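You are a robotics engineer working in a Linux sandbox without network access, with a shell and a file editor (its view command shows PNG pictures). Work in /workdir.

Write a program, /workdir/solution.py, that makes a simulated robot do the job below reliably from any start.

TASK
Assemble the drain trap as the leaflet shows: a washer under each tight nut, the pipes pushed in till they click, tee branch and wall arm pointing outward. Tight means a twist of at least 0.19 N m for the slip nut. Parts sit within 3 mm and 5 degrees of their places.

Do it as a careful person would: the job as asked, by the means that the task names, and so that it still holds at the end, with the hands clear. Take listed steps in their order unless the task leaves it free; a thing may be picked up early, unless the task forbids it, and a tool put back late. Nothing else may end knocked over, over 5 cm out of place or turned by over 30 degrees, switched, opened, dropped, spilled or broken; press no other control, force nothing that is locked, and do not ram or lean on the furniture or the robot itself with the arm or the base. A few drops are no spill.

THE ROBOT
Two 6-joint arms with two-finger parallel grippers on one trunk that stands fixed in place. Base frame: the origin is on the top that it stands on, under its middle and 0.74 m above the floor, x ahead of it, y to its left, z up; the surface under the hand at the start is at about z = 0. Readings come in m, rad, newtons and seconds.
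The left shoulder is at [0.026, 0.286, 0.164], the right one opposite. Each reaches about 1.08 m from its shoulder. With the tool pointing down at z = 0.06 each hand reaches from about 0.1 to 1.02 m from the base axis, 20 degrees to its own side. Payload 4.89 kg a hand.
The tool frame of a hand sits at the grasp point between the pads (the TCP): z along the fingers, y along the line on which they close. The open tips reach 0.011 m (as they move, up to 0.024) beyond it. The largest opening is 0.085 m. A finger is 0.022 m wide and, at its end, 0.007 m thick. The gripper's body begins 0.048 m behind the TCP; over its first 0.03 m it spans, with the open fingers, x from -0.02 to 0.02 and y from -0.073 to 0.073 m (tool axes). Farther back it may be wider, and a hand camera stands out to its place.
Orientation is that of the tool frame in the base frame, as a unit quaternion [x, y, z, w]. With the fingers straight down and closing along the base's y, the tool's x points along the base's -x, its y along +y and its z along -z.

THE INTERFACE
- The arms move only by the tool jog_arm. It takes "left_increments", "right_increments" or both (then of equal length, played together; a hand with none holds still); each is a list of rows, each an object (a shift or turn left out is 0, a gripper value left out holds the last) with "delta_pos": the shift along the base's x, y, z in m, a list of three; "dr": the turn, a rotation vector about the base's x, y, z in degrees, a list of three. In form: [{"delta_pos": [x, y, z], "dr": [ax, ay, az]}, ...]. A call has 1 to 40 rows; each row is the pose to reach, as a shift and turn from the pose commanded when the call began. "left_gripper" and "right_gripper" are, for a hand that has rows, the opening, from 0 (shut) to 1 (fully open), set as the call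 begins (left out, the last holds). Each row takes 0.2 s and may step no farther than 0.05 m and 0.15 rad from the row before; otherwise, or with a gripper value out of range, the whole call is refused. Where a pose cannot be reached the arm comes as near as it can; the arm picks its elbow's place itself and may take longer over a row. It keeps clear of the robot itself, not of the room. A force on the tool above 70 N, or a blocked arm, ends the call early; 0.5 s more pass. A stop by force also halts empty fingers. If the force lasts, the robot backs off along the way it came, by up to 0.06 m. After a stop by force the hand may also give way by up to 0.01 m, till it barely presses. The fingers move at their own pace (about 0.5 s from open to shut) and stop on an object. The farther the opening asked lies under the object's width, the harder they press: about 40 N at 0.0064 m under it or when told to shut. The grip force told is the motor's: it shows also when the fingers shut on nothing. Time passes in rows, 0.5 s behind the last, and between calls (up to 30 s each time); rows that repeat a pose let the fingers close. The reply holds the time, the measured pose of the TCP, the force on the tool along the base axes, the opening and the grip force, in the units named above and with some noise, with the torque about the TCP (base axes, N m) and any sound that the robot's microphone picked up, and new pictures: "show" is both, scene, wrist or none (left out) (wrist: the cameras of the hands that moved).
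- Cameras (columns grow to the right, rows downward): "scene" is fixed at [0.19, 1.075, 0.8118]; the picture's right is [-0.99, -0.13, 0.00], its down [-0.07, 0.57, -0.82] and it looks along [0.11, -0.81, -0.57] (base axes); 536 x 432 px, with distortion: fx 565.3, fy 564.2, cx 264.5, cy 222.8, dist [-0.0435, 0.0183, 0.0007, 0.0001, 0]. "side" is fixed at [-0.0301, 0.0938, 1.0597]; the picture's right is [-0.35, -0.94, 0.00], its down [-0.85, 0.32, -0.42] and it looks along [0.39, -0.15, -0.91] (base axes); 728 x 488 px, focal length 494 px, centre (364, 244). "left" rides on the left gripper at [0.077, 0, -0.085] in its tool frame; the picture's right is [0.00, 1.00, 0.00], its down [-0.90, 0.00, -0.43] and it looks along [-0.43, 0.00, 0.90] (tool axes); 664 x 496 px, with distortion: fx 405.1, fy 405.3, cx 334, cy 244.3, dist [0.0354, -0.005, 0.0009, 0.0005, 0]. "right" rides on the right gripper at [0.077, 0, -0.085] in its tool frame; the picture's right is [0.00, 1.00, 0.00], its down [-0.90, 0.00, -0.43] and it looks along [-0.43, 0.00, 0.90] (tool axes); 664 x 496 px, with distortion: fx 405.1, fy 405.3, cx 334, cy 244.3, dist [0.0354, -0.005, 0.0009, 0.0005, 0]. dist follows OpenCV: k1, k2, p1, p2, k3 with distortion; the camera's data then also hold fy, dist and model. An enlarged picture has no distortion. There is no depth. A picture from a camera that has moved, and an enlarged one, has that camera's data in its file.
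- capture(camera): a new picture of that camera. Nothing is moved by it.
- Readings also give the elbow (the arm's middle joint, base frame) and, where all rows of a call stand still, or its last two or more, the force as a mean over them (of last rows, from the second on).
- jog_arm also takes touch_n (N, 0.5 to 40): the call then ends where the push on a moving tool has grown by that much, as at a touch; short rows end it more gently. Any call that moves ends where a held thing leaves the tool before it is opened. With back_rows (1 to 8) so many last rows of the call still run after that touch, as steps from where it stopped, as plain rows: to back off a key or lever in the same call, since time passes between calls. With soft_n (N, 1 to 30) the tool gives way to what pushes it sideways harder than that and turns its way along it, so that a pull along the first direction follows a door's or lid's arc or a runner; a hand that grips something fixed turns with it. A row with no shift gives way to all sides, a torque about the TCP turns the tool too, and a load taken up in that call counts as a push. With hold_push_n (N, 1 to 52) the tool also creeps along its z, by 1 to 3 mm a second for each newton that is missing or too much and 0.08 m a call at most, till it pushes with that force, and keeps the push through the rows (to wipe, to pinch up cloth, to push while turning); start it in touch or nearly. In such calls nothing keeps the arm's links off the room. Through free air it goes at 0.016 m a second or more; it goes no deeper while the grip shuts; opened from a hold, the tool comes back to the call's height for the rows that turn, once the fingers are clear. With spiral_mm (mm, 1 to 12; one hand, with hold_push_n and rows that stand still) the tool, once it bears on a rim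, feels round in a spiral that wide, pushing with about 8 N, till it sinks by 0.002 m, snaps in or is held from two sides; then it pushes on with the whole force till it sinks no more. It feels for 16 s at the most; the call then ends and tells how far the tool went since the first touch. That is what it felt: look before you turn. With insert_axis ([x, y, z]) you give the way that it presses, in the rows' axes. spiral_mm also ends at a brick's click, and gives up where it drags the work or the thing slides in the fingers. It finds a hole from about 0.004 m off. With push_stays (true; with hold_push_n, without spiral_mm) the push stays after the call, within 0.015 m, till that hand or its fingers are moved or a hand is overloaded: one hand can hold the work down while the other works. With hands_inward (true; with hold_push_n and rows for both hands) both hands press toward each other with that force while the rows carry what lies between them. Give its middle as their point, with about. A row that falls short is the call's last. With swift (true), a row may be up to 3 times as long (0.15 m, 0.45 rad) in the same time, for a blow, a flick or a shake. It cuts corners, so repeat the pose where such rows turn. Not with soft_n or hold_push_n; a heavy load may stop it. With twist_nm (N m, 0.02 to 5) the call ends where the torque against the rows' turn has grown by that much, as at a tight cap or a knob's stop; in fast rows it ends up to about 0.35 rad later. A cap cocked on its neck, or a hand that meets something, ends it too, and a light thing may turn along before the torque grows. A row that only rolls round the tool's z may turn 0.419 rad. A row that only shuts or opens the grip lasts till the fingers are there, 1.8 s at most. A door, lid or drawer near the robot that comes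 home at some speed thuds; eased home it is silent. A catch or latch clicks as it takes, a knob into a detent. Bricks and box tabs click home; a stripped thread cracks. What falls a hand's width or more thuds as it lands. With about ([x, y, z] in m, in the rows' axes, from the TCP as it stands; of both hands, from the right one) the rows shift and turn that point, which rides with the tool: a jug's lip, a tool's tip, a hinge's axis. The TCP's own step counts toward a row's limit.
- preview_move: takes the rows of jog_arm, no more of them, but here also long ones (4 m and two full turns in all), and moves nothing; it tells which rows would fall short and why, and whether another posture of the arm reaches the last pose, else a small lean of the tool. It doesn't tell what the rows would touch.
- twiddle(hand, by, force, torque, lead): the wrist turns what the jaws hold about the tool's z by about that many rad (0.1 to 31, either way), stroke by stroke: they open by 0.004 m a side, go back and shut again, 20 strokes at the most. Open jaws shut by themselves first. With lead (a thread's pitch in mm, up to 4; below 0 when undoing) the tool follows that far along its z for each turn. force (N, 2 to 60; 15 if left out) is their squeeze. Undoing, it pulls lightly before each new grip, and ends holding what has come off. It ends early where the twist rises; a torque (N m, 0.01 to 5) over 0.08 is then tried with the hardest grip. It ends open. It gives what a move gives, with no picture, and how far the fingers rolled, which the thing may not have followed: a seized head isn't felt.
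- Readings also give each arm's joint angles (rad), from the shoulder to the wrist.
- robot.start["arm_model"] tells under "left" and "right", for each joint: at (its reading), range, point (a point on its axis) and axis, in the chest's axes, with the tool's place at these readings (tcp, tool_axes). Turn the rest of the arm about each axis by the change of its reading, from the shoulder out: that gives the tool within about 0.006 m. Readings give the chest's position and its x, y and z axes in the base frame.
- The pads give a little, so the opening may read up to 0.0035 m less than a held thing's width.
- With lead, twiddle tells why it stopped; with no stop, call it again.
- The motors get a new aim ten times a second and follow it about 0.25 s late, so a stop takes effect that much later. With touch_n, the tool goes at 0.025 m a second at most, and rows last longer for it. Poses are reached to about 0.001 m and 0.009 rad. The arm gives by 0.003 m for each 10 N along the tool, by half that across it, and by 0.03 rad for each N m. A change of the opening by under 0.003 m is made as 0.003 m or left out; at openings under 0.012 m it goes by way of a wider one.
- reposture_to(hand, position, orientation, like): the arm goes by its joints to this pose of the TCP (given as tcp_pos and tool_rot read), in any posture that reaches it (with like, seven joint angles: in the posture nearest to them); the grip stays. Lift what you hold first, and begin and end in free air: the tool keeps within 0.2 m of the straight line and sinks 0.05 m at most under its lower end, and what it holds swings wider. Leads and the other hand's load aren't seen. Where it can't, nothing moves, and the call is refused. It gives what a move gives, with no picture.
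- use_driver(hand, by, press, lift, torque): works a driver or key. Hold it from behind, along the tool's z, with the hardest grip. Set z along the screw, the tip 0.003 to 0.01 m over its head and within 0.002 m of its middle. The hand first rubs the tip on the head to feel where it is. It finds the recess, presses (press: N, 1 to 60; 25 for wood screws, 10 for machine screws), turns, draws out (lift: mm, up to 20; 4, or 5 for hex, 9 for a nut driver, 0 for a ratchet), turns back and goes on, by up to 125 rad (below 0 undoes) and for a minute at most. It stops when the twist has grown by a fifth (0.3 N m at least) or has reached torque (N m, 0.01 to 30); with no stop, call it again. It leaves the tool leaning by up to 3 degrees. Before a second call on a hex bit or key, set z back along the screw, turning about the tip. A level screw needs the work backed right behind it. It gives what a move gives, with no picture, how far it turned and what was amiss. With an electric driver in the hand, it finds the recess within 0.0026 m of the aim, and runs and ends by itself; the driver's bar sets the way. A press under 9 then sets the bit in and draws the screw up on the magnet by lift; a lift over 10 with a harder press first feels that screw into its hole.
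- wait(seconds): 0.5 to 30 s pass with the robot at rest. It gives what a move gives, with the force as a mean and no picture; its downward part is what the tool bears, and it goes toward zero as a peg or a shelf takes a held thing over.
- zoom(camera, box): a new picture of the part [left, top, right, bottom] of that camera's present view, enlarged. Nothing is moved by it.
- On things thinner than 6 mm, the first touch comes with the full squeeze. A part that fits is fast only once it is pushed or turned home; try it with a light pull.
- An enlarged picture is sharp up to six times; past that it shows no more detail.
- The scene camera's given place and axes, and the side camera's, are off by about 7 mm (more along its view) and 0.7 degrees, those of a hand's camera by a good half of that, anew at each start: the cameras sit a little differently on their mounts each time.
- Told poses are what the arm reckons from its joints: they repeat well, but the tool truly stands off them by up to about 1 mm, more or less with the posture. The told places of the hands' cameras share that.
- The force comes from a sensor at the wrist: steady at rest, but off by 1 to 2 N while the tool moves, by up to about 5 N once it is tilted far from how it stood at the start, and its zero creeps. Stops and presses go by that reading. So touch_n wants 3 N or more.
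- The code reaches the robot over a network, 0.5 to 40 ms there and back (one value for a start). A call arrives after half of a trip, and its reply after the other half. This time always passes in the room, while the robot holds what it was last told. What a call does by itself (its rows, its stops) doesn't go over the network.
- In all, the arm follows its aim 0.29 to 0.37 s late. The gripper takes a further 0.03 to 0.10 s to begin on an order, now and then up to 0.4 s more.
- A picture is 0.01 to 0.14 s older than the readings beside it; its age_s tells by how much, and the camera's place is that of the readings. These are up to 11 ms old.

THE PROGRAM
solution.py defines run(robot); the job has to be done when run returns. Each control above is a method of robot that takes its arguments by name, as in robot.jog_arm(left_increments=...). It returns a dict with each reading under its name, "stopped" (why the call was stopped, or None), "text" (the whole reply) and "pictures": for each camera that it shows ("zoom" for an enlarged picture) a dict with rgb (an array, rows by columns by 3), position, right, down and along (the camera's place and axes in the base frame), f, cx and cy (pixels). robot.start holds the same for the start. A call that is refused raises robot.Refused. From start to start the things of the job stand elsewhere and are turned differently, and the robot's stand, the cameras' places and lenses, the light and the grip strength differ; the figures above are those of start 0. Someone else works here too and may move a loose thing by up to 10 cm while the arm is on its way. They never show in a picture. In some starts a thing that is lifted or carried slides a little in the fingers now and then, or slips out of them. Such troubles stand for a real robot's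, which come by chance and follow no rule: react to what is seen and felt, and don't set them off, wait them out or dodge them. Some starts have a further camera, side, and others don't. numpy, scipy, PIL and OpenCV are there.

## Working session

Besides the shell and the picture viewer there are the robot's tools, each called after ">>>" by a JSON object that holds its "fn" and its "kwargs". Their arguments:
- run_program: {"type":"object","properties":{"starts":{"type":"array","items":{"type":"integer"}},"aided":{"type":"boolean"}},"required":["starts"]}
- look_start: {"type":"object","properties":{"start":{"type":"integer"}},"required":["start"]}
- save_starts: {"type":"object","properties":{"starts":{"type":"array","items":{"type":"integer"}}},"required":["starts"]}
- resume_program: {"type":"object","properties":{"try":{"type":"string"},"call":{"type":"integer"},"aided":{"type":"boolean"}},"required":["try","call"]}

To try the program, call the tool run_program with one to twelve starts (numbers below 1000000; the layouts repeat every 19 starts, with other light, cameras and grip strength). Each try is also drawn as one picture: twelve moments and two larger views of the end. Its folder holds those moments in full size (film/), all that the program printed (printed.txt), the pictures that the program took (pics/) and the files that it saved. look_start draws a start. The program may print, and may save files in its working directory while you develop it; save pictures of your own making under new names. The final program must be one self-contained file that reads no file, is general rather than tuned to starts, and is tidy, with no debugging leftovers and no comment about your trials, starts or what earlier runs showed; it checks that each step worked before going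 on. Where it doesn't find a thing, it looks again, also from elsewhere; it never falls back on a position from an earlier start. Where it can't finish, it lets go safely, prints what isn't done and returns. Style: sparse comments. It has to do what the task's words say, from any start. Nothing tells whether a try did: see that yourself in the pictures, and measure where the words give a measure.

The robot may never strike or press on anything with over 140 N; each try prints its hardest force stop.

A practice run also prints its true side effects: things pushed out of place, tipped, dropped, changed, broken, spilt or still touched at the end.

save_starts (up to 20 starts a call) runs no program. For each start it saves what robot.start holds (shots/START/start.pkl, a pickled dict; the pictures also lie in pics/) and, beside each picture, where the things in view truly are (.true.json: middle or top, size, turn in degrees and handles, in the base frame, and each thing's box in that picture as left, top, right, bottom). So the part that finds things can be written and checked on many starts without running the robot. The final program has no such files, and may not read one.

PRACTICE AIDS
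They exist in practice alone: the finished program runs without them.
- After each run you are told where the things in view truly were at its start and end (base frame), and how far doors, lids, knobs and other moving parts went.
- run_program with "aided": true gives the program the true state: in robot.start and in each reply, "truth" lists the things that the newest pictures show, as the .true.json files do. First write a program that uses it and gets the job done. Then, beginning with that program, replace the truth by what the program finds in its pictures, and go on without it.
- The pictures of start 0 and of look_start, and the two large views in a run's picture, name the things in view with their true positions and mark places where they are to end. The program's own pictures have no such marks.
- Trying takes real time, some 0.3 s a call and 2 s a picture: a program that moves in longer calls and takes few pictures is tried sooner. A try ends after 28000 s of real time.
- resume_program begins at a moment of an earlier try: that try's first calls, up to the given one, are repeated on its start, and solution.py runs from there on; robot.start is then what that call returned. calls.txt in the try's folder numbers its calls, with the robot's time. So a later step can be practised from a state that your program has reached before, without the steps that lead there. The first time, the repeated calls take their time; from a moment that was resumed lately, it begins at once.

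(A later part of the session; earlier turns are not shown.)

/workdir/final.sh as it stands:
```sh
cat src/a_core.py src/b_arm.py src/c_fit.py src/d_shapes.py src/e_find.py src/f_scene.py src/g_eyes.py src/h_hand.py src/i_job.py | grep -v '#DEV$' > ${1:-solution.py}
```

```bash
cd /workdir && cat src/f_scene.py src/g_eyes.py
```

```text
HAND_BODY = [(0, 0, -90, 38), (0, 0, -125, 42), (0, 0, -160, 45), (0, 0, -200, 45), (0, 0, -242, 55),
             (77, 0, -97, 28), (50, 0, -118, 25)]


def hand_balls(opening):
    """The hand as balls (x, y, z, radius) in the tool frame."""
    tip, y = tip_reach(opening) / MM, opening / 2 / MM
    balls = list(HAND_BODY)
    for s in (1, -1):
        balls += [(x, s * (y + 4), tip - z, 4.5) for x in (-7, 0, 7) for z in (4.5, 13)]
        balls += [(0, s * (y + 11), tip - 29, 12), (0, s * (y + 15), tip - 55, 16), (0, s * (46 + 0.24 * y), -66, 19)]
    return np.array(balls) * MM


def fingertips(pose, opening):
    return pose.world([(0, sign * (opening / 2 + 4 * MM), tip_reach(opening)) for sign in (1, -1)])


def base_gap(pose):
    """How much room the hand has to spare beside the other arm's base."""
    balls = np.array([(0, 0, -20, 149), (0, 0, -100, 142), (0, 0, -180, 145), (0, 0, -242, 118),
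                      (77, 0, -111, 101), (0, 70, -50, 120), (0, -70, -50, 120)]) * MM
    d = pose.world(balls[:, :3]) - OTHER_BASE
    return np.min(np.hypot(np.hypot(d[:, 0], d[:, 1]), np.maximum(d[:, 2], 0)) - balls[:, 3])


def clutter_height(x):
    """Beyond the work, the bench holds other people's things."""
    return np.clip((x - 0.37) * 1.6, 0, 0.28)


class Scene:
    """What stands on the bench and what the hand holds, and the ways that keep the hand clear of it."""

    def __init__(self, arm):
        self.arm = arm
        self.trap = None
        self.loose, self.fitted, self.homes = [], [], []
        self.held = None
        self.balked = []

    def assembly(self):
        return [part.on(self.trap) for part in self.fitted]

    def listed(self, kind):
        return [part for part in self.loose + self.assembly() if part.kind is kind]

    @contextmanager
    def supposing(self, part):
        """The scene as it would be with an empty hand and this part in its new place."""
        held, loose = self.held, self.loose
        self.held = None
        self.loose = [other for other in loose if other.kind is not part.kind or part.kind.count > 1] + [part]
        try:
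            yield
        finally:
            self.held, self.loose = held, loose

    def part_at(self, seat, kind):
        end = seat.p + kind.rest * UP
        return next((part for part in self.fitted if part.kind is kind and norm(part.p - end) < 0.02), None)

    def columns(self, but=None):
        """Everything in the way as upright columns (x, y, radius, top, bottom), except for what stands at one place."""
        if not self.trap:
            return np.zeros((1, 5))
        low = np.array([(x, 0, 0.037, 0.062, 0) for x in (-0.025, 0, 0.025)]
                       + [(x, y, 0.028, BOARD_TOP, 0) for x in np.linspace(-0.07, 0.07, 5) for y in (-0.05, 0, 0.05)])
        low[:, :2] = self.trap.p[:2] + low[:, :2] @ self.trap.R[:2, :2].T
        groups = [(p, [(*p[:2], 0.026, TRAP_TOP, 0)]) for p in self.trap.world([[-0.046, 0, 0], [0.046, 0, 0]])]
        for home in self.homes:
            cup = (*home.p[:2], 0.024, HOLDER_TOP, 0)
            wedge = (*home.world([0.108, 0, 0])[:2], 0.02, home.p[2] - 0.015, 0)
            if home.kind.is_pipe and not (self.held and but is not None and flat(home.p - but) < 0.012):
                low = np.vstack([low, cup, wedge] if home.kind is WALL_ARM else [low, cup])
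        for part in self.loose + self.assembly():
            middles, radii, rises = part.slices()
            bottoms = (middles[:, 2] - rises) * (part.kind.slices[:, 0] > 0)
            groups.append((part.p, np.column_stack([middles[:, :2], radii, middles[:, 2] + rises, bottoms])))
        return np.vstack([low] + [rows for p, rows in groups if but is None or flat(p - but) > 0.012])

    def bodies(self, pose, opening):
        """The hand and its load as rounded discs: middles, radii of the discs, roundings."""
        balls = hand_balls(opening)
        rows = np.column_stack([pose.world(balls[:, :3]), np.zeros(len(balls)), balls[:, 3]])
        if self.held:
            middles, radii, rises = self.held.on(pose).slices()
            rows = np.vstack([rows, np.column_stack([middles, radii - rises, rises])])
        return rows[:, :3], rows[:, 3], rows[:, 4]

    def cost(self, pose, opening, columns, room=12 * MM, under=False):
        """How awkward a pose is among these columns, or also under them; infinite if it is out of reach or touches."""
        posture = Posture(self.arm, pose)
        wrist, end, elbow, roll, stretch = posture.wrist, posture.end, posture.elbow, posture.roll, posture.stretch
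        if abs(roll) > MAX_ROLL or not 0.15 < stretch < 0.805:
            return np.inf
        p, disc, round_ = self.bodies(pose, opening)
        p = np.vstack([posture.forearm(), p])
        disc, round_ = np.append(np.zeros(9), disc), np.append(np.full(9, 0.06), round_)
        columns = np.vstack([columns, MAST])
        beside = norm(p[:, None, :2] - columns[:, :2], axis=2) - columns[:, 2] - disc[:, None]
        above = np.maximum(p[:, 2:] - columns[:, 3], under * (columns[:, 4] - p[:, 2:]))
        gap = (np.hypot(np.maximum(beside, 0), np.maximum(above, 0)) - round_[:, None]).min()
        gap = min(gap, np.min((p[:, 2] - round_)[:9 + len(HAND_BODY)]) - TRAY_RIM)
        if gap < 1.5 * MM:
            return np.inf
        clutter = np.max(clutter_height(p[:, 0] + disc + 0.7 * round_) - (p[:, 2] - round_))
        shelf = max(min(joint[0] + 0.06 - SHELF_X, joint[2] + 0.06 - SHELF_Z) for joint in (wrist, end, elbow))
        excess = np.array([(room - gap) / (0.4 * room), clutter / 0.015, shelf / 0.01, (0.005 - base_gap(pose)) / 0.003,
                           (abs(roll) - 130) / 30, (0.18 - stretch) / 0.02, (stretch - 0.76) / 0.02])
        ends = np.vstack([wrist, fingertips(pose, opening)])
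        balked = sum(12 * np.exp(-np.sum((ends - at) ** 2, 1).min() / 0.017 ** 2) for at in self.balked)
        return np.sum(np.maximum(excess, 0) ** 2) + balked + self.crowding(pose)

    def crowding(self, pose):
        """How awkwardly near the held part comes to the arm's own shoulder, which the robot does not see to."""
        if not self.held:
            return 0.0
        middles, radii, _ = self.held.on(pose).slices()
        gap = np.min(norm(middles - Posture(self.arm, pose).upper_arm()[:, None], axis=2) - radii) - 0.07
        return max((0.02 - gap) / 0.005, 0) ** 2

    def safe_height(self, pose, opening, margin=0.022):
        p, disc, round_ = self.bodies(pose, opening)
        columns = self.columns()
        near = norm(p[:, None, :2] - columns[:, :2], axis=2) < columns[:, 2] + (disc + round_ + margin)[:, None]
        floor = np.maximum(np.max(near * columns[:, 3], 1), TRAP_TOP) + margin
        floor = np.maximum(floor, clutter_height(p[:, 0] + disc + round_))
        return pose.p[2] + np.max(floor - (p[:, 2] - round_))

    def lifted(self, pose):
        return pose.at(max(pose.p[2], self.safe_height(pose, self.arm.width)))

    def climb(self):
        """Lifts the hand over everything, on a slant where the robot's own body is in the way."""
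        arm, start, columns = self.arm, self.arm.aim, self.columns()

        def awkwardness(top):
            costs = [min(self.cost(start.toward(top, t), arm.width, columns), 500) for t in np.linspace(0.1, 1, 8)]
            return np.mean(costs) + 20 * flat(top.p - start.p) + start.turn_to(top)

        top = self.lifted(start)
        if any(self.crowding(start.toward(top, t)) for t in np.linspace(0, 1, 6)) or not arm.can(top):
            tops = [self.lifted(Pose(start.p + out * heading(yaw), start.yaw, share * start.lean))
                    for out in (0.03, 0.08, 0.15) for yaw in range(-90, 91, 30) for share in (1, 0.5)]
            top = next((top for top in sorted(tops, key=awkwardness) if arm.can(top)), top)
        arm.go(top, step=0.02)

    def routes(self, goal):
        """Ways up, across and down to the goal, the best first."""
        start, ways = self.arm.aim, []
        ts = np.linspace(0, 1, int(np.clip(max(flat(goal.p - start.p) / 0.03, start.turn_to(goal) / 0.25) + 2, 2, 24)))
        for bow in (0.0, 0.07, 0.13):
            way = [start.toward(goal, t).moved(vec(bow * np.sin(np.pi * t), 0, 0)) for t in ts]
            z = np.array([self.lifted(pose).p[2] for pose in way])
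            z = np.maximum.reduce([z, np.append(z[1:], 0), np.append(0, z[:-1])])
            z = np.minimum(np.maximum.accumulate(z), np.maximum.accumulate(z[::-1])[::-1])
            ways.append([pose.at(height) for pose, height in zip(way, z)] + [goal])
        return sorted(ways, key=lambda way: int(max(map(self.crowding, way))))

    def reach(self, options, opening=None):
        """Of the (cost, poses) options, takes the best whose poses can all be reached, and goes to its first pose."""
        options = [option for option in options if option[0] < np.inf]
        costs = np.array([option[0] for option in options])
        wrists = np.array([Posture(self.arm, option[1][-1]).wrist for option in options])
        for _ in range(min(len(options), 30)):
            i = int(costs.argmin())
            poses = options[i][1]
            for way in self.routes(poses[0]):
                if self.arm.can(*way, *poses[1:]):
                    self.arm.go(*way, opening=opening)
                    return options[i]
            note('  no', show(poses[-1]), 'cost %.1f' % costs[i], self.arm.why[:150].replace('\n', ' '))  #DEV
            costs += 2 * np.exp(-np.sum((wrists - wrists[i]) ** 2, 1) / 0.03 ** 2)
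            costs[i] = np.inf
        raise Trouble('the place is out of reach')

    def look(self, target, distance, pitch=25, yaws=None, spread=0.3):
        """Brings the hand's camera to bear on the target, from the first of the yaws if it can."""
        arm, columns, options = self.arm, self.columns(), []
        yaws = arm.aim.yaw + np.array([0, -30, 30, -60, 60, -100, 100, -140, 140, -180, 180]) if yaws is None else yaws
        for i, yaw in enumerate(yaws):
            for change in (0, -10, 10, -25):
                poses = [looking_at(target, yaw, distance + more, pitch + change) for more in np.arange(0, 0.25, 0.02)]
                for pose in [pose for pose in poses if self.safe_height(pose, arm.width) <= pose.p[2]][:1]:
                    cost = spread * i + abs(change) / 10 + norm(pose.p - poses[0].p) / 0.06
                    options.append((cost + self.cost(pose, arm.width, columns), [pose]))
        options = [option for option in options if option[0] < 25]
        if options or distance > 0.35:
            self.reach(options)
        else:
            self.look(target, distance + 0.08, pitch, yaws, spread)


def doubtful_last(sightings):
    doubtful = []
    for part in sightings:
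        if part.share > 0.45:
            yield part
        elif part.share > 0.3:
            doubtful.append(part)
    yield from sorted(doubtful, key=lambda part: -part.share)[:4]


class Eyes:
    """Finds the trap and the parts with the working hand's camera."""

    def __init__(self, scene):
        self.scene, self.arm = scene, scene.arm
        self.before = {}

    def survey(self, places=(0.25, 0.0, -0.27), yaws=(-170, 0)):
        """Pictures of the bench, one after the other, each with the name of its view."""
        for yaw in yaws:
            for y in places:
                try:
                    self.scene.look(vec(0.24 if yaw else 0.29, y, 0), 0.4, 15, yaw + np.array([0, -20, 20, 45]), 1.0)
                except Trouble:
                    continue
                yield (yaw, y), self.arm.picture()
            places = places[::-1]

    def find_board(self):
        for _, pic in self.survey((-0.03, 0.2, -0.25), (0, -170)):
            for board in guess_board(pic):
                board = locate([pic], board, self.scene.assembly(), span=(8, 8, 0), turn=(0, 0, 4))
                note(' board found', show(board))  #DEV
                if board.share > 0.3:
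                    return board
        raise Trouble('the trap is not to be seen')

    def calibrate(self):
        """Works out how the camera sits on the hand, and where the trap is, from views of its sockets."""
        trap, seen = self.scene.trap, []
        for yaw, distance, pitch in ((0, 0.22, 25), (90, 0.19, 0), (-30, 0.3, 20),
                                     (-90, 0.19, 5), (-130, 0.26, -10), (-190, 0.2, 15)):
            try:
                self.scene.look(trap.p, distance, pitch, yaw + np.array([0, -20, 20, -40]))
            except Trouble:
                continue
            pic = self.arm.zoom(trap.p, 0.085)
            found = locate([pic], Thing(BARE_TRAP, trap.p, trap.R), span=(18, 18, 6), turn=(0, 0, 3))
            note(' cal', show(self.arm.pose), show(found))  #DEV
            if found.share > 0.45:
                seen.append((pic, (found.p - pic.p) @ pic.R, wrap(found.yaw - trap.yaw)))
        if len(seen) < 4:
            raise Trouble('the sockets are not to be seen')
        spread = np.array([0.004, 0.004, 0.005, 0.007, 0.007, 0.007, 0.02, 0.02, 0.001, 3.0])

        def model(x):
            x = x * spread
            for pic, _, _ in seen:
                pic.correct(x[:6])
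            return [(pic, Thing(BARE_TRAP, trap.p + x[6:9], rz(trap.yaw + x[9])), ()) for pic, _, _ in seen]

        def misses(x):
            rows = [np.append(((thing.p - pic.p) @ pic.R - at) / vec(0.4, 0.4, 1.5) / MM, x[9] * spread[9] - turn)
                    for (pic, thing, _), (_, at, turn) in zip(model(x), seen)]
            return np.concatenate([x] + rows)

        fit = Fit(model, 10, x=least_squares(misses, np.zeros(10), loss='soft_l1').x)
        note('calibrated', fit.x[:3] * spread[:3] * 1e3, np.degrees(fit.x[3:6] * spread[3:6]).round(2).tolist(), show(model(fit.x)[0][1]), 'share %.2f' % fit.share)  #DEV
        if fit.share < 0.45:
            raise Trouble('the views of the sockets do not agree')
        self.arm.mount[:] = fit.x[:6] * spread[:6]
        self.scene.trap = model(fit.x)[0][1]

    def label_on(self, side, turn):
        """Whether a grey label covers the middle of this long side of the board; None if the view does not tell."""
        trap, arm = self.scene.trap, self.arm
        face = trap.world([0, side * 0.075, -0.109])
        yaw = wrap(trap.yaw - side * 90 + 55) - 55 + turn
        try:
            self.scene.look(face, 0.28, -8, yaw + np.array([0, -20, 20, -40, 40]))
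        except Trouble:
            return None
        pic, warmth = arm.zoom(face, 0.09), []
        xs, zs = np.arange(-92, 93, 2.0), np.arange(-113, -104, 2.0)
        for grid in ((xs, [60 * side, 68 * side], [-100]),
                     (xs[abs(xs) > 79], [75 * side], zs), (xs[abs(xs) < 68], [75 * side], zs)):
            points = trap.world(np.stack(np.meshgrid(*grid), -1).reshape(-1, 3) * MM)
            clear = pic.shows(points)
            if clear.sum() < 20:
                return None
            warmth.append(np.median(sample(channels(pic), pic.project(points[clear])) @ WARMER))
        top, ends, middle = warmth
        note(' label', side, show(arm.pose), np.array(warmth) * 100)  #DEV
        if abs(top - ends) < 0.1 and (ends - middle > 0.15 or abs(ends - middle) < 0.07):
            return bool(ends - middle > 0.15)
        return None

    def orient_trap(self):
        """Seen from the board's label, socket A is the left one."""
        trap = self.scene.trap
        far = 1 if trap.R[0, 1] > 0 else -1
        for side, turn in ((far, 0), (-far, 0), (far, 30), (-far, -30)):
            labelled = self.label_on(side, turn)
            if labelled is not None:
                self.scene.trap = Thing(BARE_TRAP, trap.p, rz(trap.yaw + 180 * (labelled == (side > 0))))
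                return
        raise Trouble('the label of the board is not to be seen')

    def candidates(self):
        """Whatever may be a part as it is laid out, each with its measurements from different views."""
        groups = []
        sockets = [self.scene.trap.world([x, 0, z]) for x in (-0.046, 0.046) for z in (-0.03, 0)]

        def measured(part):
            part = self.measure(part, (3, 3, 3), (0, 0, 3 * part.kind.keyed))
            part.off_colour = off_colour(pic, part)
            note('     ?', part.kind.name, show(part), '%.2f' % part.off_colour)  #DEV
            return part

        for view, pic in self.survey():
            self.before[view] = pic
            for group in groups:
                best = clearest(group)
                if best.share > 0.55 and sum(part.share > 0.8 for part in group) < 2 and pic.shows(best.p):
                    group.append(measured(best))
            note('     view', view)  #DEV
            for part in (part for kind in KINDS for part in rough_parts(pic, kind)):
                sure = [other.p for other in map(clearest, groups) if other.kind is part.kind and other.share > 0.85]
                if not any(in_line(pic.p, p, part.p) for p in sockets) and all(flat(p - part.p) > 0.015 for p in sure):
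                    groups.append([measured(part)])
        return [group for group in groups if clearest(group).share > 0.55]

    def list_parts(self):
        """Lists the likeliest candidates of each kind. Each must show in two views."""
        scene, rated = self.scene, []
        for group in self.candidates():
            part = clearest(group)
            close = [other.share for other in group]
            wide = [locate([pic], part, span=(3, 3, 3)).share for pic in self.before.values()]
            support = max(sorted([0, 0] + shares)[-2] for shares in (close, wide))
            if support > 0.3:
                rated.append((part.share + support - part.off_colour, part))
        scene.loose = []
        for rating, part in sorted(rated, key=lambda pair: -pair[0]):
            apart = all(flat(other.p - part.p) > 0.04 for other in scene.loose)
            if apart and len(scene.listed(part.kind)) < part.kind.count:
                scene.loose.append(part)
                note('  ', part.kind.name, show(part), '%.2f' % rating)  #DEV
            elif all(other.kind is not part.kind or flat(other.p - part.p) > 0.008 for other in scene.loose): note('    passed over', part.kind.name, show(part), '%.2f' % rating)  #DEV
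        scene.homes = list(scene.loose)

    def glance(self, guesses, reach):
        """How a part would lie about there, by one enlarged picture; the distance to it stays uncertain."""
        first = guesses[0]
        pic = self.arm.zoom(first.middle, first.shape.size + reach)
        parts = [part for guess in guesses for part in rivals(pic, guess, reach)]
        part = likeliest([pic], [part.righted() for part in parts], (12, 12, 24), frame_of(pic.p - first.middle))
        part.ray = pic.p - part.middle
        part.share -= 0.2 * (part.bottom < -0.025)
        note('  glance', part.kind.name, len(guesses), show(first), '->', show(part))  #DEV
        return part

    def examine(self, part):
        """The whole pose of a part, from two close views."""
        pics = []
        for pitch, turns in ((25, (0, -30, 30, -60, 60, -100, 100, -140, 140)),
                             (5, (-90, 90, -60, 60, -130, 130, 180, -180, 0))):
            self.scene.look(part.middle, 0.17 + part.shape.size, pitch, self.arm.aim.yaw + np.array(turns))
            pics.append(self.arm.zoom(part.middle, part.shape.size + 0.03))
        if part.kind.is_pipe:
            guesses, ray = rivals(pics[0], part, 0.03), pics[0].p - part.middle
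        else:
            guesses, ray = tilts(part), part.ray
        part = likeliest(pics, guesses + [part], (3, 3, 21), frame_of(ray))
        note('  examined', part.kind.name, show(part))  #DEV
        return part

    def sightings(self, kind, hint):
        """Whatever may be an unlisted part of this kind: first where the hint has it, then all over the bench."""
        scene, reach = self.scene, 0.045 if kind.is_pipe else 0.024
        places = sorted((0.25, 0.0, -0.27), key=lambda y: abs(y - self.arm.aim.p[1]))
        if hint:
            with suppress(Trouble):
                scene.look(hint.middle, 0.28, 15)
                yield self.glance([hint], reach + 0.01)
        for view, pic in self.survey(places):
            known, parts = [part.middle for part in scene.listed(kind)], []
            known += [vec(*home.p[:2], HOLDER_TOP) for home in scene.homes if home.kind.is_pipe and not kind.is_pipe]
            news = novelties(pic, self.before.get(view, pic), kind, scene.assembly())
            fallen = [lying_at(kind, pic.p, p, scene.columns()) for p in news]
            for guesses in fallen + [[part] for part in rough_parts(pic, kind)]:
                if not any(in_line(pic.p, p, guesses[0].middle) for p in known):
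                    parts.append(self.glance(guesses, reach))
                    known += [guesses[0].middle] * int(parts[-1].share > 0.6)
            yield from sorted(parts, key=lambda part: -part.share)

    def search(self, kind, hint=None):
        """Lists anew a part that has slipped from the fingers or is not where it was; False if it is not found."""
        scene, found, tried = self.scene, [], []
        for part in doubtful_last(self.sightings(kind, hint)):
            if any(norm(part.middle - p) < 0.006 for p in tried):
                continue
            tried.append(part.middle)
            with suppress(Trouble):
                part = self.examine(part)
                unlisted = all(norm(part.middle - other.middle) > 0.006 for other in scene.listed(kind))
                if unlisted and part.bottom > -0.008:
                    found.append(part)
            if found and found[-1].share > 0.56:
                break
        if not found or clearest(found).share <= 0.45:
            return False
        scene.loose.append(clearest(found))
        return True

    def recheck_trap(self):
        scene, arm = self.scene, self.arm
        scene.look(scene.trap.p - 0.1 * UP, 0.36, 20)
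        in_the_way = scene.assembly() + ([scene.held.on(arm.pose)] if scene.held else [])
        board = locate([arm.picture()], Thing(BOARD, scene.trap.p, scene.trap.R), in_the_way, (8, 8, 0), (0, 0, 4))
        note(' board', show(board))  #DEV
        if board.share < 0.7:
            try:
                board = self.find_board()
                note(' board anew', show(board))  #DEV
            except Trouble:
                if board.share < 0.4:
                    raise
        turn = wrap(2 * (board.yaw - scene.trap.yaw)) / 2
        if flat(board.p - scene.trap.p) > 2.5 * MM or abs(turn) > 0.6:
            scene.trap = Thing(BARE_TRAP, vec(*board.p[:2], scene.trap.p[2]), rz(scene.trap.yaw + turn))

    def measure(self, thing, span, turn=(0, 0, 0), axes=np.eye(3), others=()):
        pic = self.arm.zoom(thing.middle, thing.shape.size + (max(span) + 3) * MM)
        return locate([pic], thing, others, span, turn, axes)

    def measure_loose(self, part, span, turn):
        """Measures a part that may have turned about its axis."""
        found = self.measure(part, span, turn)
        if not part.kind.keyed or found.share > 0.8:
            return found
        turned = [locate(found.pics, Thing(part.shape, part.p, part.R @ rz(a)), (), span, turn)
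                  for a in range(-36, 37, 8)]
        return clearest([found] + [other for other in turned if other.share > found.share + 0.06])

    def measure_held(self, slack):
        """Looks how the part sits between the fingers; slack (mm) is how far it may have slid."""
        scene, pose = self.scene, self.arm.pose
        guess, y = scene.held.on(pose), pose.R[:, 1]
        axes = np.stack([unit(np.cross(y, UP)), y, unit(np.cross(np.cross(y, UP), y))], 1)
        part = self.measure(guess, (slack, 1.5, slack), (0.7, slack, 3 * guess.kind.keyed), axes)
        least = 0.45
        if part.share < 0.6 and slack > 5:
            pivot, rolls = pose.world([0, 0, 0.011]), (0, -15, 15) if guess.kind.keyed else (0,)
            swung = [Thing(guess.shape, pivot + R @ (guess.p - pivot), R @ guess.R @ rz(roll))
                     for R in (rot(y * np.radians(a)) for a in range(-90, 91, 9)) for roll in rolls]
            best = clearest(locate(part.pics, other, (), (10, 1.5, 10), (0.7, 6, 6), axes) for other in swung)
            if best.share > part.share + 0.12:
                part, least = best, 0.6
        note(' held', show(part), 'change', (part.within(pose).p - scene.held.p) * 1e3)  #DEV
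        if part.share > least:
            scene.held = part.within(pose)
        return part.share > least
```

```bash
cd /workdir && bash final.sh && awk 'length>120' solution.py | head; python3 -c "import solution" && grep -n "note(\|truth\|DEV\|open(\|import time\|traceback" solution.py; wc -l solution.py; python3 -m pyflakes solution.py 2>&1 | head; grep -n "#" solution.py | head -20; cp solution.py final_v2.py
```

```text
2119 solution.py
python3.13: No module named pyflakes
```

>>> {"fn": "run_program", "kwargs": {"starts": [300,301,302,303,304,305]}}

```text
start 300: the program ran to its end; ended at 758 s after 434 calls; force stops 0; side effects: none; picture: runs/066_start300/film.png
truly, at the start (base frame, m): clamped trap bend middle [0.24, 0.003, 0.059], turned 159.0 degrees; slip washer middle [0.226, 0.331, 0.009], turned -83.0 degrees; slip washer middle [0.234, 0.259, 0.009], turned -83.0 degrees; slip washer middle [0.243, 0.188, 0.009], turned -83.0 degrees; slip nut middle [0.224, -0.249, 0.014], turned -81.0 degrees; slip nut middle [0.237, -0.327, 0.014], turned -81.0 degrees; baffle tee middle [0.323, 0.303, 0.059], turned -83.0 degrees; wall arm middle [0.328, -0.299, 0.059], turned -81.0 degrees; slip nut middle [0.25, -0.405, 0.014], turned -81.0 degrees; tailpiece middle [0.335, 0.201, 0.047], turned -83.0 degrees; drain trap leaflet middle [0.524, -0.29, 0.133], turned -93.0 degrees; blue work t-shirt middle [0.527, 0.098, 0.04], its own corners (two of the hem, then the upper outer ends) [[0.41, 0.108, 0.002], [0.538, 0.117, 0.002], [0.426, -0.006, 0.002], [0.454, 0.169, 0.001]], the middle of its top edge [0.661, 0.074, 0.005], 13% lying open; slip washer tray middle [0.282, 0.265, 0.015], turned -83.0 degrees; slip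 nut tray middle [0.281, -0.32, 0.038], turned -81.0 degrees
truly, at the end (base frame, m): clamped trap bend middle [0.24, 0.004, 0.059], turned 159.0 degrees; slip washer middle [0.283, -0.012, 0.206], turned -121.0 degrees; slip washer middle [0.198, 0.021, 0.12], turned -103.0 degrees; slip washer middle [0.284, -0.011, 0.12], turned -25.0 degrees; slip nut middle [0.283, -0.012, 0.117], turned -129.0 degrees; slip nut middle [0.198, 0.021, 0.117], turned -100.0 degrees; baffle tee middle [0.296, -0.017, 0.149], turned 159.0 degrees; wall arm middle [0.143, 0.041, 0.149], turned 160.0 degrees; slip nut middle [0.283, -0.012, 0.203], turned -73.0 degrees; tailpiece middle [0.283, -0.012, 0.223], turned -83.0 degrees; slip washer tray middle [0.282, 0.265, 0.015], turned -83.0 degrees; blue work t-shirt middle [0.527, 0.098, 0.04], its own corners (two of the hem, then the upper outer ends) [[0.41, 0.108, 0.002], [0.538, 0.117, 0.002], [0.426, -0.006, 0.002], [0.454, 0.169, 0.001]], the middle of its top edge [0.661, 0.074, 0.005], 13% lying open; grinding chamber leaflet middle [0.629, -0.115, 0.813], turned -90.0 degrees

start 301: the program ran to its end; ended at 749 s after 397 calls; force stops 0; side effects: none; picture: runs/066_start301/film.png
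truly, at the start (base frame, m): clamped trap bend middle [0.187, -0.121, 0.059], turned 0.0 degrees; slip washer middle [0.248, 0.225, 0.009], turned -94.0 degrees; slip washer middle [0.243, 0.153, 0.009], turned -94.0 degrees; slip washer middle [0.239, 0.081, 0.009], turned -94.0 degrees; slip nut middle [0.248, -0.298, 0.014], turned -84.0 degrees; slip nut middle [0.256, -0.376, 0.014], turned -84.0 degrees; baffle tee middle [0.338, 0.181, 0.059], turned -94.0 degrees; wall arm middle [0.348, -0.355, 0.059], turned -84.0 degrees; slip nut middle [0.264, -0.455, 0.014], turned -84.0 degrees; tailpiece middle [0.332, 0.077, 0.047], turned -94.0 degrees; blue work t-shirt middle [0.527, -0.001, 0.04], its own corners (two of the hem, then the upper outer ends) [[0.41, 0.009, 0.002], [0.538, 0.017, 0.002], [0.427, -0.105, 0.002], [0.454, 0.069, 0.001]], the middle of its top edge [0.661, -0.025, 0.005], 13% lying open; drain trap leaflet middle [0.526, -0.385, 0.133], turned -90.0 degrees; folded work t-shirt middle [0.529, -0.771, 0.037], turned -89.0 degrees; folded work t-shirt middle [0.546, -0.766, 0.017], turned -91.0 degrees; slip nut tray middle [0.3, -0.372, 0.038], turned -84.0 degrees; shirt board middle [0.535, -0.767, 0.004], turned -90.0 degrees
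truly, at the end (base frame, m): clamped trap bend middle [0.186, -0.12, 0.059], turned 0.0 degrees; slip washer middle [0.14, -0.12, 0.206], turned -94.0 degrees; slip washer middle [0.232, -0.12, 0.12], turned -112.0 degrees; slip washer middle [0.14, -0.12, 0.12], turned -94.0 degrees; slip nut middle [0.14, -0.12, 0.117], turned -78.0 degrees; slip nut middle [0.232, -0.119, 0.117], turned -98.0 degrees; baffle tee middle [0.127, -0.12, 0.149], turned 0.0 degrees; wall arm middle [0.29, -0.119, 0.149], turned 0.0 degrees; slip nut middle [0.14, -0.12, 0.203], turned 141.0 degrees; tailpiece middle [0.14, -0.12, 0.223], turned -83.0 degrees; slip washer tray middle [0.291, 0.15, 0.015], turned -94.0 degrees; grinding chamber leaflet middle [0.629, -0.215, 0.813], turned -90.0 degrees; blue work t-shirt middle [0.527, -0.001, 0.04], its own corners (two of the hem, then the upper outer ends) [[0.41, 0.009, 0.002], [0.538, 0.017, 0.002], [0.427, -0.105, 0.002], [0.454, 0.069, 0.001]], the middle of its top edge [0.661, -0.025, 0.005], 13% lying open

start 302: the program ran to its end; ended at 786 s after 437 calls; force stops 0; side effects: none; picture: runs/066_start302/film.png
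truly, at the start (base frame, m): clamped trap bend middle [0.227, -0.006, 0.059], turned 144.0 degrees; slip washer middle [0.259, 0.328, 0.009], turned -92.0 degrees; slip washer middle [0.256, 0.256, 0.009], turned -92.0 degrees; slip washer middle [0.254, 0.184, 0.009], turned -92.0 degrees; slip nut middle [0.227, -0.218, 0.014], turned -88.0 degrees; slip nut middle [0.231, -0.297, 0.014], turned -88.0 degrees; baffle tee middle [0.35, 0.286, 0.059], turned -92.0 degrees; wall arm middle [0.324, -0.281, 0.059], turned -88.0 degrees; slip nut middle [0.234, -0.376, 0.014], turned -88.0 degrees; tailpiece middle [0.347, 0.183, 0.047], turned -92.0 degrees; drain trap leaflet middle [0.514, -0.271, 0.133], turned -89.0 degrees; blue work t-shirt middle [0.527, 0.099, 0.04], its own corners (two of the hem, then the upper outer ends) [[0.41, 0.109, 0.002], [0.538, 0.117, 0.002], [0.426, -0.005, 0.002], [0.454, 0.169, 0.001]], the middle of its top edge [0.661, 0.075, 0.005], 13% lying open; slip washer tray middle [0.304, 0.254, 0.015], turned -92.0 degrees; disposer motor leaflet middle [0.629, 0.345, 0.813], turned -90.0 degrees
truly, at the end (base frame, m): clamped trap bend middle [0.226, -0.005, 0.059], turned 143.0 degrees; slip washer middle [0.263, -0.033, 0.206], turned -132.0 degrees; slip washer middle [0.189, 0.022, 0.12], turned -170.0 degrees; slip washer middle [0.263, -0.032, 0.12], turned -93.0 degrees; slip nut middle [0.263, -0.032, 0.117], turned -84.0 degrees; slip nut middle [0.189, 0.023, 0.117], turned -102.0 degrees; baffle tee middle [0.274, -0.04, 0.149], turned 144.0 degrees; wall arm middle [0.143, 0.057, 0.149], turned 143.0 degrees; slip nut middle [0.263, -0.032, 0.203], turned -102.0 degrees; tailpiece middle [0.263, -0.032, 0.223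], turned -83.0 degrees; slip washer tray middle [0.304, 0.254, 0.015], turned -92.0 degrees; blue work t-shirt middle [0.527, 0.099, 0.04], its own corners (two of the hem, then the upper outer ends) [[0.41, 0.109, 0.002], [0.538, 0.117, 0.002], [0.426, -0.005, 0.002], [0.454, 0.169, 0.001]], the middle of its top edge [0.661, 0.075, 0.005], 13% lying open; grinding chamber leaflet middle [0.629, -0.115, 0.813], turned -90.0 degrees

start 303: the program ran to its end; ended at 731 s after 410 calls; force stops 0; side effects: none; picture: runs/066_start303/film.png
truly, at the start (base frame, m): clamped trap bend middle [0.231, -0.04, 0.059], turned -81.0 degrees; slip washer middle [0.225, 0.322, 0.009], turned -88.0 degrees; slip washer middle [0.228, 0.25, 0.009], turned -88.0 degrees; slip washer middle [0.231, 0.179, 0.009], turned -88.0 degrees; slip nut middle [0.232, -0.21, 0.014], turned -90.0 degrees; slip nut middle [0.233, -0.289, 0.014], turned -90.0 degrees; baffle tee middle [0.32, 0.287, 0.059], turned -88.0 degrees; wall arm middle [0.327, -0.277, 0.059], turned -90.0 degrees; slip nut middle [0.233, -0.368, 0.014], turned -90.0 degrees; tailpiece middle [0.323, 0.184, 0.047], turned -88.0 degrees; drain trap leaflet middle [0.536, -0.263, 0.133], turned -100.0 degrees; blue work t-shirt middle [0.527, 0.098, 0.04], its own corners (two of the hem, then the upper outer ends) [[0.41, 0.108, 0.002], [0.538, 0.117, 0.002], [0.426, -0.006, 0.002], [0.454, 0.169, 0.001]], the middle of its top edge [0.661, 0.074, 0.005], 13% lying open; slip nut tray middle [0.277, -0.289, 0.038], turned -90.0 degrees; slip washer tray middle [0.276, 0.252, 0.015], turned -88.0 degrees
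truly, at the end (base frame, m): clamped trap bend middle [0.23, -0.039, 0.059], turned -82.0 degrees; slip washer middle [0.224, 0.007, 0.206], turned -128.0 degrees; slip washer middle [0.237, -0.084, 0.12], turned -128.0 degrees; slip washer middle [0.224, 0.006, 0.12], turned -109.0 degrees; slip nut middle [0.223, 0.007, 0.117], turned -84.0 degrees; slip nut middle [0.237, -0.084, 0.117], turned -105.0 degrees; baffle tee middle [0.222, 0.02, 0.149], turned -82.0 degrees; wall arm middle [0.245, -0.142, 0.149], turned -82.0 degrees; slip nut middle [0.223, 0.007, 0.203], turned -104.0 degrees; tailpiece middle [0.223, 0.007, 0.223], turned -83.0 degrees; slip washer tray middle [0.276, 0.252, 0.015], turned -88.0 degrees; blue work t-shirt middle [0.527, 0.098, 0.04], its own corners (two of the hem, then the upper outer ends) [[0.41, 0.108, 0.002], [0.538, 0.117, 0.002], [0.426, -0.006, 0.002], [0.454, 0.169, 0.001]], the middle of its top edge [0.661, 0.074, 0.005], 13% lying open; grinding chamber leaflet middle [0.629, -0.115, 0.813], turned -90.0 degrees

start 304: the program ran to its end; ended at 728 s after 392 calls; force stops 0; side effects: none; picture: runs/066_start304/film.png
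truly, at the start (base frame, m): clamped trap bend middle [0.221, -0.012, 0.059], turned -31.0 degrees; slip washer middle [0.251, 0.341, 0.009], turned -92.0 degrees; slip washer middle [0.248, 0.269, 0.009], turned -92.0 degrees; slip washer middle [0.246, 0.197, 0.009], turned -92.0 degrees; slip nut middle [0.228, -0.259, 0.014], turned -78.0 degrees; slip nut middle [0.245, -0.337, 0.014], turned -78.0 degrees; baffle tee middle [0.343, 0.298, 0.059], turned -92.0 degrees; wall arm middle [0.334, -0.306, 0.059], turned -78.0 degrees; slip nut middle [0.261, -0.414, 0.014], turned -78.0 degrees; tailpiece middle [0.339, 0.195, 0.047], turned -92.0 degrees; drain trap leaflet middle [0.525, -0.3, 0.133], turned -90.0 degrees; slip nut tray middle [0.288, -0.328, 0.038], turned -78.0 degrees; blue work t-shirt middle [0.527, 0.098, 0.04], its own corners (two of the hem, then the upper outer ends) [[0.41, 0.108, 0.002], [0.538, 0.117, 0.002], [0.426, -0.006, 0.002], [0.454, 0.169, 0.001]], the middle of its top edge [0.661, 0.074, 0.005], 13% lying open; slip washer tray middle [0.296, 0.267, 0.015], turned -92.0 degrees
truly, at the end (base frame, m): clamped trap bend middle [0.221, -0.009, 0.059], turned -32.0 degrees; slip washer middle [0.183, 0.015, 0.206], turned -110.0 degrees; slip washer middle [0.261, -0.033, 0.12], turned -111.0 degrees; slip washer middle [0.182, 0.016, 0.12], turned -113.0 degrees; slip nut middle [0.182, 0.015, 0.117], turned -72.0 degrees; slip nut middle [0.182, 0.015, 0.203], turned -72.0 degrees; baffle tee middle [0.171, 0.022, 0.149], turned -31.0 degrees; wall arm middle [0.31, -0.064, 0.149], turned -31.0 degrees; slip nut middle [0.26, -0.033, 0.117], turned -31.0 degrees; tailpiece middle [0.182, 0.015, 0.223], turned -91.0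 degrees; slip washer tray middle [0.296, 0.267, 0.015], turned -92.0 degrees; blue work t-shirt middle [0.527, 0.098, 0.04], its own corners (two of the hem, then the upper outer ends) [[0.41, 0.108, 0.002], [0.538, 0.117, 0.002], [0.426, -0.006, 0.002], [0.454, 0.169, 0.001]], the middle of its top edge [0.661, 0.074, 0.005], 13% lying open; grinding chamber leaflet middle [0.629, -0.115, 0.813], turned -90.0 degrees

start 305: the program ran to its end; ended at 783 s after 426 calls; force stops 0; side effects: none; picture: runs/066_start305/film.png
truly, at the start (base frame, m): clamped trap bend middle [0.304, -0.002, 0.059], turned 84.0 degrees; slip washer middle [0.225, 0.329, 0.009], turned -92.0 degrees; slip washer middle [0.222, 0.257, 0.009], turned -92.0 degrees; slip washer middle [0.22, 0.185, 0.009], turned -92.0 degrees; slip nut middle [0.214, -0.226, 0.014], turned -77.0 degrees; slip nut middle [0.231, -0.303, 0.014], turned -77.0 degrees; baffle tee middle [0.316, 0.287, 0.059], turned -92.0 degrees; wall arm middle [0.32, -0.271, 0.059], turned -77.0 degrees; slip nut middle [0.248, -0.38, 0.014], turned -77.0 degrees; tailpiece middle [0.313, 0.184, 0.047], turned -92.0 degrees; drain trap leaflet middle [0.52, -0.297, 0.133], turned -92.0 degrees; blue work t-shirt middle [0.527, 0.098, 0.04], its own corners (two of the hem, then the upper outer ends) [[0.41, 0.108, 0.002], [0.538, 0.117, 0.002], [0.426, -0.006, 0.002], [0.454, 0.169, 0.001]], the middle of its top edge [0.661, 0.074, 0.005], 13% lying open; slip nut tray middle [0.274, -0.293, 0.038], turned -77.0 degrees; slip washer tray middle [0.27, 0.256, 0.015], turned -92.0 degrees
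truly, at the end (base frame, m): clamped trap bend middle [0.303, -0.001, 0.059], turned 84.0 degrees; slip washer middle [0.298, -0.047, 0.206], turned -144.0 degrees; slip washer middle [0.308, 0.045, 0.12], turned -111.0 degrees; slip washer middle [0.299, -0.046, 0.12], turned -92.0 degrees; slip nut middle [0.298, -0.047, 0.117], turned -70.0 degrees; slip nut middle [0.298, -0.047, 0.203], turned -70.0 degrees; baffle tee middle [0.297, -0.06, 0.149], turned 84.0 degrees; wall arm middle [0.314, 0.102, 0.149], turned 84.0 degrees; slip nut middle [0.308, 0.045, 0.117], turned -89.0 degrees; tailpiece middle [0.298, -0.047, 0.223], turned -82.0 degrees; slip washer tray middle [0.27, 0.256, 0.015], turned -92.0 degrees; blue work t-shirt middle [0.527, 0.098, 0.04], its own corners (two of the hem, then the upper outer ends) [[0.41, 0.108, 0.002], [0.538, 0.117, 0.002], [0.426, -0.006, 0.002], [0.454, 0.169, 0.001]], the middle of its top edge [0.661, 0.074, 0.005], 13% lying open; grinding chamber leaflet middle [0.629, -0.115, 0.813], turned -90.0 degrees
```

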